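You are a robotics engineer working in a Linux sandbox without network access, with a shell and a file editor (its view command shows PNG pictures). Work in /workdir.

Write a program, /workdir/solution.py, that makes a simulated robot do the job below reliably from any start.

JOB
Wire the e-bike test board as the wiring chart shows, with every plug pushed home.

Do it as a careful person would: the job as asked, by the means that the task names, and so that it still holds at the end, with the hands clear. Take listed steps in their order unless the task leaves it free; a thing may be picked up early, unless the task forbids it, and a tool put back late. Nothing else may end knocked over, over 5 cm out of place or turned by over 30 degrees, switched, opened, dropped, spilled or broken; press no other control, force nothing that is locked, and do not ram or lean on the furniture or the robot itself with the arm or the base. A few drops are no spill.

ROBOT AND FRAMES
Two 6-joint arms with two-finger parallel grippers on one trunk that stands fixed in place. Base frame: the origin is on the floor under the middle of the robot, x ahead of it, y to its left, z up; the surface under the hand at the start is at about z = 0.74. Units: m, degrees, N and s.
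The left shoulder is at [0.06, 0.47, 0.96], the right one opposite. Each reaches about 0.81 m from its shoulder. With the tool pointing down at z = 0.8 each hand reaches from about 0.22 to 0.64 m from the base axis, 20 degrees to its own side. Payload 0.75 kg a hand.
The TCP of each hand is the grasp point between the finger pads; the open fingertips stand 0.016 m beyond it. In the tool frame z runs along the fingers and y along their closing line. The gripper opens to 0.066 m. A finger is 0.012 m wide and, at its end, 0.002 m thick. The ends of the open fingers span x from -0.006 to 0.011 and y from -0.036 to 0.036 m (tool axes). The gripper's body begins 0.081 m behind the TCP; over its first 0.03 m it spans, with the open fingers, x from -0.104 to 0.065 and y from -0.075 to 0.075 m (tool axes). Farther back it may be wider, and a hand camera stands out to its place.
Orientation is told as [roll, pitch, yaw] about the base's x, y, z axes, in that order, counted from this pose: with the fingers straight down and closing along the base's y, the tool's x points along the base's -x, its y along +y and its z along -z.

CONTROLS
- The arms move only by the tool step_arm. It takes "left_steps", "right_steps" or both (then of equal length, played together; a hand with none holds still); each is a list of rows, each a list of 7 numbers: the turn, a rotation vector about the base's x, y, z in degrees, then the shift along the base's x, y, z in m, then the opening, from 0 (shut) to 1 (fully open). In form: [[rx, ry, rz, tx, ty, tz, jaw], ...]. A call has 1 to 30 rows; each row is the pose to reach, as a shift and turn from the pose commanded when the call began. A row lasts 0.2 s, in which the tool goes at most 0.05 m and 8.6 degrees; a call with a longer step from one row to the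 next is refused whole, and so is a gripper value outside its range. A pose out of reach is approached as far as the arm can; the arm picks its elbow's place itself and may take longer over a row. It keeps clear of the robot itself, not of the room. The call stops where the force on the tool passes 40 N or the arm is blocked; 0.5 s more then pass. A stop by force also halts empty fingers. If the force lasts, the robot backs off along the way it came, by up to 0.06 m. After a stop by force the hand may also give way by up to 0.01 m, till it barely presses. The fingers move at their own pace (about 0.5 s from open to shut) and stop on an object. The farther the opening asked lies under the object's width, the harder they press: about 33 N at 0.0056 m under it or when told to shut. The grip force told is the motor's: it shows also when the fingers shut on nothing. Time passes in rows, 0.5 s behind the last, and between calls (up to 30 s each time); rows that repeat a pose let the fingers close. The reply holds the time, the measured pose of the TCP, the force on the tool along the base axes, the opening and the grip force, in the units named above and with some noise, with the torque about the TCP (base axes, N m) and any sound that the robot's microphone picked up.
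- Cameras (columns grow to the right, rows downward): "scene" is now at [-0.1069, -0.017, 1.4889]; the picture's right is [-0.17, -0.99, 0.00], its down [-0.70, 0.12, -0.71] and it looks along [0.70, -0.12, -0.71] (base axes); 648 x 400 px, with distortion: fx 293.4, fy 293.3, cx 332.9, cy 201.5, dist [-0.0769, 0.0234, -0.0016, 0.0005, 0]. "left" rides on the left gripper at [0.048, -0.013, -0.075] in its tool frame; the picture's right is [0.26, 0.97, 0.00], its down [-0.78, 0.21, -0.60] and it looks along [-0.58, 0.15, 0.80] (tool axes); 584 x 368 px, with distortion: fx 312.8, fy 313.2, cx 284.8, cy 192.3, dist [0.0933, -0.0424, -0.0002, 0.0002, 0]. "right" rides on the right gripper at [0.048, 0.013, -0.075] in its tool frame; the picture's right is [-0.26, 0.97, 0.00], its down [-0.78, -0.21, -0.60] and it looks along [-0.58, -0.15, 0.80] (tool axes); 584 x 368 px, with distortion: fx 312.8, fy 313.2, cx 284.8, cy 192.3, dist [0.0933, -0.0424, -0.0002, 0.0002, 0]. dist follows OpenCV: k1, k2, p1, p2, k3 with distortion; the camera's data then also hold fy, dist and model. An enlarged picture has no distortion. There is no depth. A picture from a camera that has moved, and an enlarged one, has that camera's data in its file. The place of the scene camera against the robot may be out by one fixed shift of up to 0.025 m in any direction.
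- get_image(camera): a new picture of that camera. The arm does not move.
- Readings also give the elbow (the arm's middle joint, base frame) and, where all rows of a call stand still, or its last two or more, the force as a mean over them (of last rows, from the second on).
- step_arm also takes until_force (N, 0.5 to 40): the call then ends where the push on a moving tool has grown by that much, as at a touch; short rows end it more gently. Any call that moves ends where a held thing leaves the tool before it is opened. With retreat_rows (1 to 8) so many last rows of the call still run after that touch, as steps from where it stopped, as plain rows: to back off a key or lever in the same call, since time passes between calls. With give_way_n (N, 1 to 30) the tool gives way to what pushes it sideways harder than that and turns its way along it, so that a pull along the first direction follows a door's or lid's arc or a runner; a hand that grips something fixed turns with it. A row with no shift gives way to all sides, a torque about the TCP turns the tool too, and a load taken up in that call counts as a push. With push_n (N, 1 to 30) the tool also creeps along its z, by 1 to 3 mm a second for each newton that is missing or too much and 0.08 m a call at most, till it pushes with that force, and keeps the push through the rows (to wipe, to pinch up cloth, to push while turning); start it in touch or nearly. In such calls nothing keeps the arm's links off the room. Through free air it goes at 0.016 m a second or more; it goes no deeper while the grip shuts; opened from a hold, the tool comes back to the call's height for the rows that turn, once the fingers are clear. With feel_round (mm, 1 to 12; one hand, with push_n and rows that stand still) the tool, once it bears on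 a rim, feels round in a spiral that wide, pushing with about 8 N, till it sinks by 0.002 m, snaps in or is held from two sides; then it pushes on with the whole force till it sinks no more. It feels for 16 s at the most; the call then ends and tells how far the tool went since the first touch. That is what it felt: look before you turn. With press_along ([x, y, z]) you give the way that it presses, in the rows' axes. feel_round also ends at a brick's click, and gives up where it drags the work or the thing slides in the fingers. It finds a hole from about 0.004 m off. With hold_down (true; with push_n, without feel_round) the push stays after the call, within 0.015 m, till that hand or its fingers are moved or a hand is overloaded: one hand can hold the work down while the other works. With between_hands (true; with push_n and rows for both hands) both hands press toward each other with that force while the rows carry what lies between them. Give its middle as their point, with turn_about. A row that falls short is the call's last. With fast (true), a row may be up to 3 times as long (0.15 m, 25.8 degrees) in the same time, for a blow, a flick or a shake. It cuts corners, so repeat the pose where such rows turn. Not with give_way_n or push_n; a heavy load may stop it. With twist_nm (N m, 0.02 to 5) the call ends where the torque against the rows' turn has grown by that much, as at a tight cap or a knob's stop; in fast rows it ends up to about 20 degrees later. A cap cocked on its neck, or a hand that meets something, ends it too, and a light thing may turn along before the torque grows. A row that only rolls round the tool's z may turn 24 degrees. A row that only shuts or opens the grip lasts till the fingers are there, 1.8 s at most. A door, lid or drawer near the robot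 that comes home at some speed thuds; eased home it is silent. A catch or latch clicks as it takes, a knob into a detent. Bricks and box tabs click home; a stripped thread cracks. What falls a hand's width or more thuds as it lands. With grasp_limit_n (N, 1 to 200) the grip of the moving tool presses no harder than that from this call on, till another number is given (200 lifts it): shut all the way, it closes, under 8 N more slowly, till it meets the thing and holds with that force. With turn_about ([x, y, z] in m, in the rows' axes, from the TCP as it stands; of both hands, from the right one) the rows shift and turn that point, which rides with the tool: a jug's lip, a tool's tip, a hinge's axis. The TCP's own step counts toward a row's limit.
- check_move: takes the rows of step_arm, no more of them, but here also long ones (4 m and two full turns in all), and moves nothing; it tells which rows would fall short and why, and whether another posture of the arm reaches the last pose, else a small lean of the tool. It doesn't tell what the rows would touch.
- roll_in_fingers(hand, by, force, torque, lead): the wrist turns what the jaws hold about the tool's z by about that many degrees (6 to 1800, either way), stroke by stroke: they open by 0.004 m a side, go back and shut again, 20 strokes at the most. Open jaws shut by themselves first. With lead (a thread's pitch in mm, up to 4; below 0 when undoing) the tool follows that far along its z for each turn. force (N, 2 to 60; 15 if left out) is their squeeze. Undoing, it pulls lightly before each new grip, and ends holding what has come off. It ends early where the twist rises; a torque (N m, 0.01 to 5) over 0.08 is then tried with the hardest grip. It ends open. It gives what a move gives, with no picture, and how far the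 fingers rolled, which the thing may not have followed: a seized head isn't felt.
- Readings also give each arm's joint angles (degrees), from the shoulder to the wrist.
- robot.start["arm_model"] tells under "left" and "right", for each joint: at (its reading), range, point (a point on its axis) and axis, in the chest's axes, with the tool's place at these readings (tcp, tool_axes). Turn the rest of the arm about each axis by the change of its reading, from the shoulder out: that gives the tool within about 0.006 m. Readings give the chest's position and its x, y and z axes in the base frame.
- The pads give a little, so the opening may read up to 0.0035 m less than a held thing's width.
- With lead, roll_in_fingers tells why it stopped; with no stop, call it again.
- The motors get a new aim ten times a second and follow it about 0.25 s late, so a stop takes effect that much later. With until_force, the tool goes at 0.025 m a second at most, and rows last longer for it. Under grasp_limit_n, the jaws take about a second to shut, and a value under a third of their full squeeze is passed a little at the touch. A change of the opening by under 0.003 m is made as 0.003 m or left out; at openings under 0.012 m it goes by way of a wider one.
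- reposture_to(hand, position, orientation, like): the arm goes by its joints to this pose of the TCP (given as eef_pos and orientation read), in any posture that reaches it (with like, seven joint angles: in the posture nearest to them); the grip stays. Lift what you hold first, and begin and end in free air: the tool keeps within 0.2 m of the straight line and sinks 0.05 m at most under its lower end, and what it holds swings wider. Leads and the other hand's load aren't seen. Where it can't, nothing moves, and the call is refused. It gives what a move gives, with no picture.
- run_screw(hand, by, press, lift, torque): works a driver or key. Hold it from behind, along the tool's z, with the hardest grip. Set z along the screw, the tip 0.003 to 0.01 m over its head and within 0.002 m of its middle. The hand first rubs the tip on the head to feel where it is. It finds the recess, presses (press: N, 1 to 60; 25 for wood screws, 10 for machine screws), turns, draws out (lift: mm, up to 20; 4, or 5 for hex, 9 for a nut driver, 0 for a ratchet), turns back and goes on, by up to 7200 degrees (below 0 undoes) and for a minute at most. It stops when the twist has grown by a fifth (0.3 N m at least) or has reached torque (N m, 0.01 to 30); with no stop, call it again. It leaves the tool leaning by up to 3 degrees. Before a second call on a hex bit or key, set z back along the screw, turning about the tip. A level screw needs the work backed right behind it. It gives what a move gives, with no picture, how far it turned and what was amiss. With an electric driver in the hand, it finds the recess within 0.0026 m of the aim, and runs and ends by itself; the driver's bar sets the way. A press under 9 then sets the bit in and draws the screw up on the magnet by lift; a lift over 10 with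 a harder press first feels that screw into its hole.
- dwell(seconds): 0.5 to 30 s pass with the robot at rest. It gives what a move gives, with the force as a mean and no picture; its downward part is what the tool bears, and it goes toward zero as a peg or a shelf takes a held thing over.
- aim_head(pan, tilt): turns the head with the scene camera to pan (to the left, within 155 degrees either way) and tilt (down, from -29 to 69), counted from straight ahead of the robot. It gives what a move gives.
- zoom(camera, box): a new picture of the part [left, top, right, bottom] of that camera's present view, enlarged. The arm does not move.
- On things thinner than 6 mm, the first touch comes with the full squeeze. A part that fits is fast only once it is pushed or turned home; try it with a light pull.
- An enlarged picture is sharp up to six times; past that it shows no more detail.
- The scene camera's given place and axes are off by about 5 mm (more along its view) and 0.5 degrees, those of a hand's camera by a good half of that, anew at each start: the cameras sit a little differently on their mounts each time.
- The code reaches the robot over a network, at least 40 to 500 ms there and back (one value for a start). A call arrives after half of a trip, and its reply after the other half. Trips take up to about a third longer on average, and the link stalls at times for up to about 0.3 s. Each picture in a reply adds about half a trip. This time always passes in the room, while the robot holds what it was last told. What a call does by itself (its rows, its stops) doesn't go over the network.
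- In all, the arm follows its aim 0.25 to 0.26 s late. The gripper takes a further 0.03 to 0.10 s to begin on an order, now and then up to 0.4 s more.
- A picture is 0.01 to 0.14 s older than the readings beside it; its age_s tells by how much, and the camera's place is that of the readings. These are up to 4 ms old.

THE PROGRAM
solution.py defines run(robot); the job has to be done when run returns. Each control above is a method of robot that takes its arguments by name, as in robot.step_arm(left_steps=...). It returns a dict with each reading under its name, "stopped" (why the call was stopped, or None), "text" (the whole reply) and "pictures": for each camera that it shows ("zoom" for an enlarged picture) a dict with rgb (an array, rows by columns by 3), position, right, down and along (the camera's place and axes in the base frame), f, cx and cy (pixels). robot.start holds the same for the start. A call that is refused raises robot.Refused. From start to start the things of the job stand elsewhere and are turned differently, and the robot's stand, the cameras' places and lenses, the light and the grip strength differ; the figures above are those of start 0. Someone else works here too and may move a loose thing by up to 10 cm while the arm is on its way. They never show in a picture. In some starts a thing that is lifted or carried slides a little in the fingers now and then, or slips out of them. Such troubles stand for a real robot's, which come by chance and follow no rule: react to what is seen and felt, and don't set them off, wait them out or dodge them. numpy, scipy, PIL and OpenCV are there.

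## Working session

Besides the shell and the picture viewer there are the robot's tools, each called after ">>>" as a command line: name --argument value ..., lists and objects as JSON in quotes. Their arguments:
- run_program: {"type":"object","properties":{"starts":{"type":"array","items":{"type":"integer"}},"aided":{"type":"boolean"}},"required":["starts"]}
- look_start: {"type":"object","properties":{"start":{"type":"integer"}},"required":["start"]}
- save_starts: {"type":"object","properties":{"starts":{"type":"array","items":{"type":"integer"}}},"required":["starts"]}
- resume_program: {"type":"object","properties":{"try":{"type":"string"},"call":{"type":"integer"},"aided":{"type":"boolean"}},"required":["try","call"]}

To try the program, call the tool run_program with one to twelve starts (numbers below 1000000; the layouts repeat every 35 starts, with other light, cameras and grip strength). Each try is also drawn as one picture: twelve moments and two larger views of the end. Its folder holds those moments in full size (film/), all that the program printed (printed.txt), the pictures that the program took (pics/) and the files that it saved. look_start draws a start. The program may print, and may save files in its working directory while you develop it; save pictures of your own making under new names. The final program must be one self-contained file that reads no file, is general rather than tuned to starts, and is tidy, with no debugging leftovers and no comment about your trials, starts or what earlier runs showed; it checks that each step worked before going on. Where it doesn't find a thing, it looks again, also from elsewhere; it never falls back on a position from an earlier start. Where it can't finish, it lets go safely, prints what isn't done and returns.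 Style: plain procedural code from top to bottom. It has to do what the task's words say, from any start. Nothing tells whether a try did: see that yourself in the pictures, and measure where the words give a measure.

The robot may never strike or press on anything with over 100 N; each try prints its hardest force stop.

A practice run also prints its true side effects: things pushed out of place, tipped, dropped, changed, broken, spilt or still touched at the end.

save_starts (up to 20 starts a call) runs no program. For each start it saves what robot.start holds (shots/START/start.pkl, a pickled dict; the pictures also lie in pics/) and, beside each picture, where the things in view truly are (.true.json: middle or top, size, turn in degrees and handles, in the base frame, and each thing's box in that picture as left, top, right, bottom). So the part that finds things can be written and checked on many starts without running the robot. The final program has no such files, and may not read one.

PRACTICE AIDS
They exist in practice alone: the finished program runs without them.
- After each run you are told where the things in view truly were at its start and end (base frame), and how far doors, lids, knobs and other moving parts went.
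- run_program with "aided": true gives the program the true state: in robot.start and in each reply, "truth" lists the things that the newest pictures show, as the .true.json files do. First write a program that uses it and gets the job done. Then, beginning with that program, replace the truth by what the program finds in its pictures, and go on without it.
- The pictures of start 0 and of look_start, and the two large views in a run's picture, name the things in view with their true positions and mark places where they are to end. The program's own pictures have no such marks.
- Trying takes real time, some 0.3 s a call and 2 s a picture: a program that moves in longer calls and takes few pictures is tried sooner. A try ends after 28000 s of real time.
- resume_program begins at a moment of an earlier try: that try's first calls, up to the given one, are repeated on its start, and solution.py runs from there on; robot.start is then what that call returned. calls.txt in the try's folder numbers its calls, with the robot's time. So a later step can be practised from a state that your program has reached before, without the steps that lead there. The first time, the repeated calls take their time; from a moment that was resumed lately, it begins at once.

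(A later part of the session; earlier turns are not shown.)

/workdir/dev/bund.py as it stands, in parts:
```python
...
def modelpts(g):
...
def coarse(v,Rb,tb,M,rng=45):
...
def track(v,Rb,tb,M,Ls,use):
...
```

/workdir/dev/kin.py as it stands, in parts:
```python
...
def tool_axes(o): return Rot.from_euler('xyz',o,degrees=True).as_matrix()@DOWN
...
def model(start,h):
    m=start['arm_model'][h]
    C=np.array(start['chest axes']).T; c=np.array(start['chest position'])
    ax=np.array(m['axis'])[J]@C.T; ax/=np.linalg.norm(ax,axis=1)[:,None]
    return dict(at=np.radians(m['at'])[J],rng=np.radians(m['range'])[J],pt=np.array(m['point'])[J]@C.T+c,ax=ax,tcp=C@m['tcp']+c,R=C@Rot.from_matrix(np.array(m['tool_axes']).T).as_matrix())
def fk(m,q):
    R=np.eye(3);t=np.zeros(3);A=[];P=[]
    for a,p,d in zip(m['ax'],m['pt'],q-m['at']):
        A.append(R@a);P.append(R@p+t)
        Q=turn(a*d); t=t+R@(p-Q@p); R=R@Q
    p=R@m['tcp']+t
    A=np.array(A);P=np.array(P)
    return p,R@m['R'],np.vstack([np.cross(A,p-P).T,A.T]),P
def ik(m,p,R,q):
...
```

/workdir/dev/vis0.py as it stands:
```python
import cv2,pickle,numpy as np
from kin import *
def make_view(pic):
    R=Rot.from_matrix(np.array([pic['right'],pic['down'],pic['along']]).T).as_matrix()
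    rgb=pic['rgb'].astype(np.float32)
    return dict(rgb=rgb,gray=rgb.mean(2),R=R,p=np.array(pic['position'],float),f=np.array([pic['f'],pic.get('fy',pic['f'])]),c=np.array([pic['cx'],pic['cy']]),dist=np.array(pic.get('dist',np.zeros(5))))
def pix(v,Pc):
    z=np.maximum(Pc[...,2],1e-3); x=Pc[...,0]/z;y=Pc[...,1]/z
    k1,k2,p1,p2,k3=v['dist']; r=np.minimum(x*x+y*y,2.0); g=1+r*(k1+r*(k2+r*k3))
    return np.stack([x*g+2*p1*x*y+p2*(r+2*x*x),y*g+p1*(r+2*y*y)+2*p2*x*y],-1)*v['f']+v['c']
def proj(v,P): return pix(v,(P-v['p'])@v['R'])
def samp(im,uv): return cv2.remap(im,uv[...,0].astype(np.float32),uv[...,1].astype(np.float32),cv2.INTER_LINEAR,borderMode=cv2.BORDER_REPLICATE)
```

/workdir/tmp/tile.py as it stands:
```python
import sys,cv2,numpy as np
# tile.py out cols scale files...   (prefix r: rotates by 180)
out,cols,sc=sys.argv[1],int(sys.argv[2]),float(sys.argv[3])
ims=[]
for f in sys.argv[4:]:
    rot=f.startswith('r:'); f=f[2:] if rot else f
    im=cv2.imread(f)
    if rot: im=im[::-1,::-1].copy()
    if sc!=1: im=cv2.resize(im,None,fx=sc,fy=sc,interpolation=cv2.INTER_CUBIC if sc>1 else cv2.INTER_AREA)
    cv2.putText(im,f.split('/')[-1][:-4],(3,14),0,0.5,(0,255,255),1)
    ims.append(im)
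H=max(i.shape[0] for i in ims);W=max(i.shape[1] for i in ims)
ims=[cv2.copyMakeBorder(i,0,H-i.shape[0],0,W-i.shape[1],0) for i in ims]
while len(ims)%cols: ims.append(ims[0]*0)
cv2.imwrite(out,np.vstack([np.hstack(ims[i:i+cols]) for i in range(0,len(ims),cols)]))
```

```bash
cd /workdir; P=runs/006_start0/pics; python3 tmp/tile.py tmp/b.png 3 1 $(ls $P/*.png | grep -v 000_ | head -6); cat > tmp/k.py <<'E'
import sys; sys.path.insert(0,'dev')
from vis0 import *
import bund
np.set_printoptions(precision=2,suppress=True,linewidth=150)
L=pickle.load(open('runs/006_start0/log.pkl','rb'))
g=pickle.load(open('tmp/g.pkl','rb')); M=bund.modelpts(g)
m=model(L[0][2],'left'); out=[]; C=None
for i,(n,k,r) in enumerate(L):
    if 'qc' in r:
        v=make_view(L[i+1][2]['pictures']['left']); v['sm']=cv2.GaussianBlur(v['gray'],(0,0),0.7)
        q=ik(m,np.array(r['left_eef_pos']),tool_axes(r['left_orientation']),np.radians(r['left_joint angles'])[J])
        if C is None: R,t=bund.coarse(v,v['R'].T,v['R'].T@(np.array([0.498,-0.03,0.772])-v['p']),M)
        else: R,t=v['R'].T@C[0],v['R'].T@(C[1]-v['p'])
        R,t,e,nn,ok=bund.track(v,R,t,M,(8,5,3,2),['hole','plate','top'])
        C=(v['R']@R,v['R']@t+v['p'])
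        out.append((r['j'],r['qc'],q,v['p'],v['R'],R,t,fk(m,q)[2].T@np.r_[r['left_ft_force'],r['left_torque']],r['left_ft_force'],r['left_torque']))
pickle.dump(out,open('tmp/id.pkl','wb'))
# joint offsets that explain each picture
B=np.array([0.498,-0.0378,0.774])
from scipy.optimize import least_squares
def dq(o):
    p,R,_,_=fk(m,o[2])
    def f(x):
        p2,R2,_,_=fk(m,o[2]+x); Q=R2@R.T
        cp=p2+Q@(o[3]-p); cR=Q@o[4]
        return np.r_[(cp+cR@o[6]-B)*5,Rot.from_matrix(cR@o[5]).as_rotvec()]
    return least_squares(f,np.zeros(6)).x
D=np.degrees([dq(o) for o in out]); print(D.mean(0))
qc0=out[9][1]
for j in range(6):
    I=[i for i,o in enumerate(out) if o[0]==j]
    print('joint',j); print(' cmd ',np.degrees([out[i][1][j]-qc0[j] for i in I])); print(' q-c ',np.degrees([out[i][2][j]-out[i][1][j] for i in I])); print(' true',D[I,j]-D[:,j].mean()); print(' tau ',np.array([out[i][7][j] for i in I]))
    print(' others true sd',D[I].std(0),'read sd',np.degrees(np.std([out[i][2] for i in I],0)))
E
python3 tmp/k.py
```

```text
[ 1.18  0.64 -1.19 -3.58  0.14 -1.24]
joint 0
 cmd  [ 0.5  1.   1.5  2.   2.5  2.   1.5  1.   0.5  0.  -0.5 -1.  -1.5 -2.  -2.5 -1.5 -0.5  0.5  1.5  0. ]
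 q-c  [2.62 2.62 2.72 2.61 2.86 3.37 3.38 3.31 3.32 3.31 3.34 3.24 3.22 3.24 3.18 2.36 2.76 2.79 2.97 3.17]
 true [ 0.04  0.01 -0.02 -0.01 -0.03  0.04 -0.01 -0.04 -0.01  0.06  0.04  0.02  0.    0.09  0.09  0.03 -0.01  0.15  0.01 -0.06]
 tau  [-0.11 -0.74 -0.81 -0.46  0.21 -0.08  0.07 -0.01 -0.27 -0.5   0.63 -0.57 -0.01 -0.52  0.72 -0.18  0.14 -0.9  -0.2   0.18]
 others true sd [0.05 0.1  0.24 0.1  0.14 0.17] read sd [1.39 0.13 0.38 0.06 0.24 0.11]
joint 1
 cmd  [ 0.4  0.8  1.2  1.6  2.   1.6  1.2  0.8  0.4  0.  -0.4 -0.8 -1.2 -1.6 -2.  -1.2 -0.4  0.4  1.2  0. ]
 q-c  [13.27 12.98 12.53 12.56 12.18 12.91 13.3  13.64 14.1  14.46 14.24 14.69 14.9  14.94 14.79 13.95 13.29 12.91 12.43 13.97]
 true [-0.01  0.06 -0.09  0.03 -0.03 -0.01 -0.06 -0.03 -0.08  0.05 -0.06  0.11 -0.02 -0.11 -0.07 -0.03 -0.06 -0.06 -0.03 -0.18]
 tau  [ 0.27  0.85 -1.33 -0.96 -0.79  0.71 -0.23  1.26  0.27 -0.04 -0.    1.13  0.66  0.38  0.67 -0.06 -0.64  0.04 -1.06 -0.54]
 others true sd [0.04 0.06 0.17 0.09 0.1  0.15] read sd [0.05 0.55 0.75 0.1  0.43 0.25]
joint 2
 cmd  [ 0.4  0.8  1.2  1.6  2.   1.6  1.2  0.8  0.4  0.  -0.4 -0.8 -1.2 -1.6 -2.  -1.2 -0.4  0.4  1.2  0. ]
 q-c  [-25.02 -25.74 -24.07 -24.67 -24.14 -24.03 -24.44 -25.04 -25.77 -26.29 -26.05 -26.91 -28.74 -29.05 -28.84 -28.46 -26.87 -25.22 -24.27 -25.6 ]
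 true [-0.49 -0.18 -0.03 -0.53  0.13 -0.2  -0.62  0.13  0.26  0.06  0.31 -0.    0.13 -0.14 -0.13  0.23 -0.3  -0.26 -0.26 -0.1 ]
 tau  [-0.83 -1.32 -1.28 -1.4  -1.19 -1.63  0.92  0.88  1.26  1.54  1.34  1.36  1.47  1.34  0.91 -0.99 -1.28 -0.46 -1.56  0.89]
 others true sd [0.06 0.1  0.26 0.13 0.16 0.22] read sd [0.03 0.47 2.72 0.07 0.93 0.46]
joint 3
 cmd  [ 0.5  1.   1.5  2.   2.5  2.   1.5  1.   0.5  0.  -0.5 -1.  -1.5 -2.  -2.5 -1.5 -0.5  0.5  1.5  0. ]
 q-c  [-6.91 -6.68 -6.53 -6.98 -6.88 -6.65 -6.55 -6.2  -6.27 -6.32 -6.37 -6.4  -6.47 -6.51 -6.46 -6.79 -6.57 -6.84 -6.77 -6.5 ]
 true [ 0.01  0.07  0.05  0.11  0.12 -0.02 -0.04 -0.02  0.03 -0.12  0.09 -0.09 -0.05 -0.05  0.   -0.11  0.16  0.08 -0.05  0.12]
 tau  [-0.27  0.04  0.1   0.06 -0.1   0.11  0.05  0.02 -0.21  0.11  0.17  0.06 -0.14  0.06  0.03  0.16 -0.01 -0.17 -0.11  0.22]
 others true sd [0.04 0.08 0.21 0.08 0.13 0.15] read sd [0.02 0.07 0.32 1.33 0.28 0.24]
joint 4
 cmd  [ 0.5  1.   1.5  2.   2.5  2.   1.5  1.   0.5  0.  -0.5 -1.  -1.5 -2.  -2.5 -1.5 -0.5  0.5  1.5  0. ]
 q-c  [39.28 39.32 39.06 39.24 38.79 39.5  39.98 39.85 40.1  39.67 40.25 40.33 40.12 40.41 40.59 40.54 39.9  39.49 39.26 40.79]
 true [ 0.01 -0.01  0.05  0.01 -0.23  0.13  0.29  0.13  0.06 -0.13 -0.13 -0.01  0.22  0.06 -0.2  -0.09 -0.31 -0.13 -0.1   0.25]
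 tau  [-0.45 -0.82  0.02  0.82 -0.57  1.19  1.2  -0.02  1.32  0.52 -0.2  -0.73 -0.07  0.32 -0.63  0.63 -0.38 -0.28  0.39  1.56]
 others true sd [0.05 0.12 0.28 0.08 0.16 0.16] read sd [0.02 0.09 0.6  0.09 1.01 0.18]
joint 5
 cmd  [ 0.5  1.   1.5  2.   2.5  2.   1.5  1.   0.5  0.  -0.5 -1.  -1.5 -2.  -2.5 -1.5 -0.5  0.5  1.5  0. ]
 q-c  [-4.02 -4.27 -4.35 -4.46 -4.61 -4.12 -3.96 -3.47 -3.13 -2.87 -3.09 -2.76 -2.35 -2.23 -2.07 -2.99 -3.38 -3.98 -4.43 -3.03]
 true [ 0.13  0.2   0.41  0.13  0.08 -0.17  0.34  0.12  0.11 -0.11  0.05 -0.2  -0.19 -0.   -0.13 -0.26 -0.1   0.09  0.25 -0.13]
 tau  [-0.05 -0.02 -0.04 -0.02 -0.02 -0.01  0.02  0.03  0.03  0.03  0.06  0.09  0.05  0.03  0.03 -0.06 -0.04 -0.03 -0.04  0.  ]
 others true sd [0.05 0.08 0.17 0.13 0.1  0.18] read sd [0.03 0.13 0.81 0.47 0.61 0.73]
```

View /workdir/tmp/b.png

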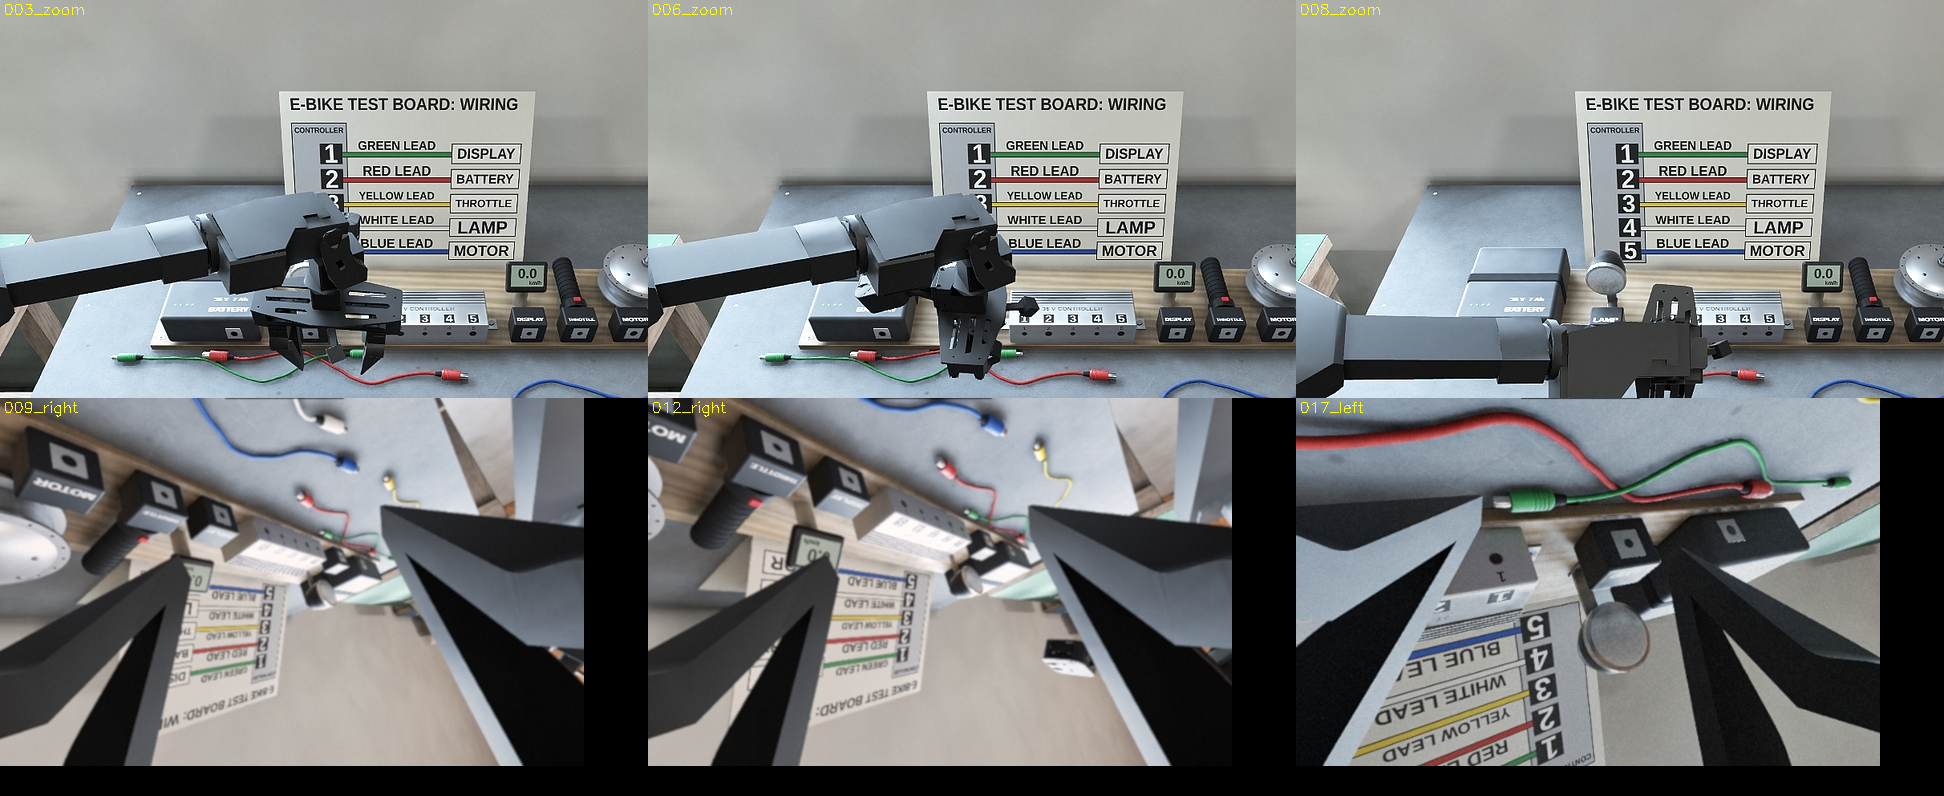

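```bash
cd /workdir; python3 - <<'E'
import pickle
L=pickle.load(open('runs/006_start0/log.pkl','rb'))
for i,(n,k,r) in enumerate(L[:16]):
    if n=='step_arm':
        print(i,r['stopped'],r['left_eef_pos'],r['left_orientation'],r['left_joint angles'],[l for l in r['text'].split('\n') if not l.startswith(('left_','right_','chest','head','clock'))], [x for x in r if x not in L[0][2]])
E
```

```text
2 None [0.3008, 0.0827, 0.9549] [0.4, 0.2, -0.2] [58.1, 21.3, 0.0, 80.9, 0.0, 78.3, 57.9] ["left joints allow a turn about the tool's z of: [230.0, -110.0]", "right joints allow a turn about the tool's z of: [180.0, -170.0]"] ["left joints allow a turn about the tool's z of", "right joints allow a turn about the tool's z of", 'cmd']
4 None [0.3006, 0.0829, 0.9531] [0.2, -0.5, 89.6] [58.2, 21.4, 0.0, 81.1, -0.1, 78.0, 147.7] ["left joints allow a turn about the tool's z of: [320.0, -20.0]"] ["left joints allow a turn about the tool's z of", 'cmd']
6 None [0.3178, 0.0407, 0.923] [-32.0, -1.7, 89.8] [70.7, 25.3, 0.0, 86.9, -35.0, 62.4, 175.0] ['left hand out of reach, approached as far as the arm can: row 9 (row 9: joint 6 at its end (1 is at the shoulder); short by 0.009 m and 6.0 degrees)', "left joints allow a turn about the tool's z of: [350.0, 0.0]", "right joints allow a turn about the tool's z of: [260.0, -80.0]"] ['left hand out of reach, approached as far as the arm can', "left joints allow a turn about the tool's z of", "right joints allow a turn about the tool's z of", 'cmd']
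9 None [0.3185, 0.0387, 0.9227] [28.4, 0.7, -0.2] [63.7, 60.2, 0.0, 22.0, -14.0, 123.1, 58.2] ["left joints allow a turn about the tool's z of: [230.0, -110.0]", "right joints allow a turn about the tool's z of: [250.0, -90.0]"] ["left joints allow a turn about the tool's z of", "right joints allow a turn about the tool's z of", 'cmd']
11 None [0.3182, 0.0381, 0.9223] [28.3, 0.7, -0.2] [63.7, 60.6, 0.0, 21.2, -14.0, 123.5, 58.2] ["right joints allow a turn about the tool's z of: [150.0, -190.0]"] ["right joints allow a turn about the tool's z of", 'cmd']
12 None [0.3936, 0.0367, 0.8343] [28.2, -23.7, -1.4] [63.6, 61.4, 0.0, 39.2, -32.4, 95.7, 69.7] ["left joints allow a turn about the tool's z of: [240.0, -100.0]"] ["left joints allow a turn about the tool's z of", 'cmd']
13 None [0.3941, 0.0379, 0.8297] [28.8, -23.8, -1.7] [63.6, 61.9, 0.0, 39.3, -32.7, 95.6, 69.8] ["left joints allow a turn about the tool's z of: [240.0, -100.0]"] ["left joints allow a turn about the tool's z of", 'cmd', 'qc', 'j']
15 None [0.3903, 0.0353, 0.8291] [28.9, -23.8, -2.2] [64.2, 62.1, 0.0, 39.1, -32.8, 95.8, 69.8] ["left joints allow a turn about the tool's z of: [240.0, -100.0]"] ["left joints allow a turn about the tool's z of", 'cmd', 'qc', 'j']
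```

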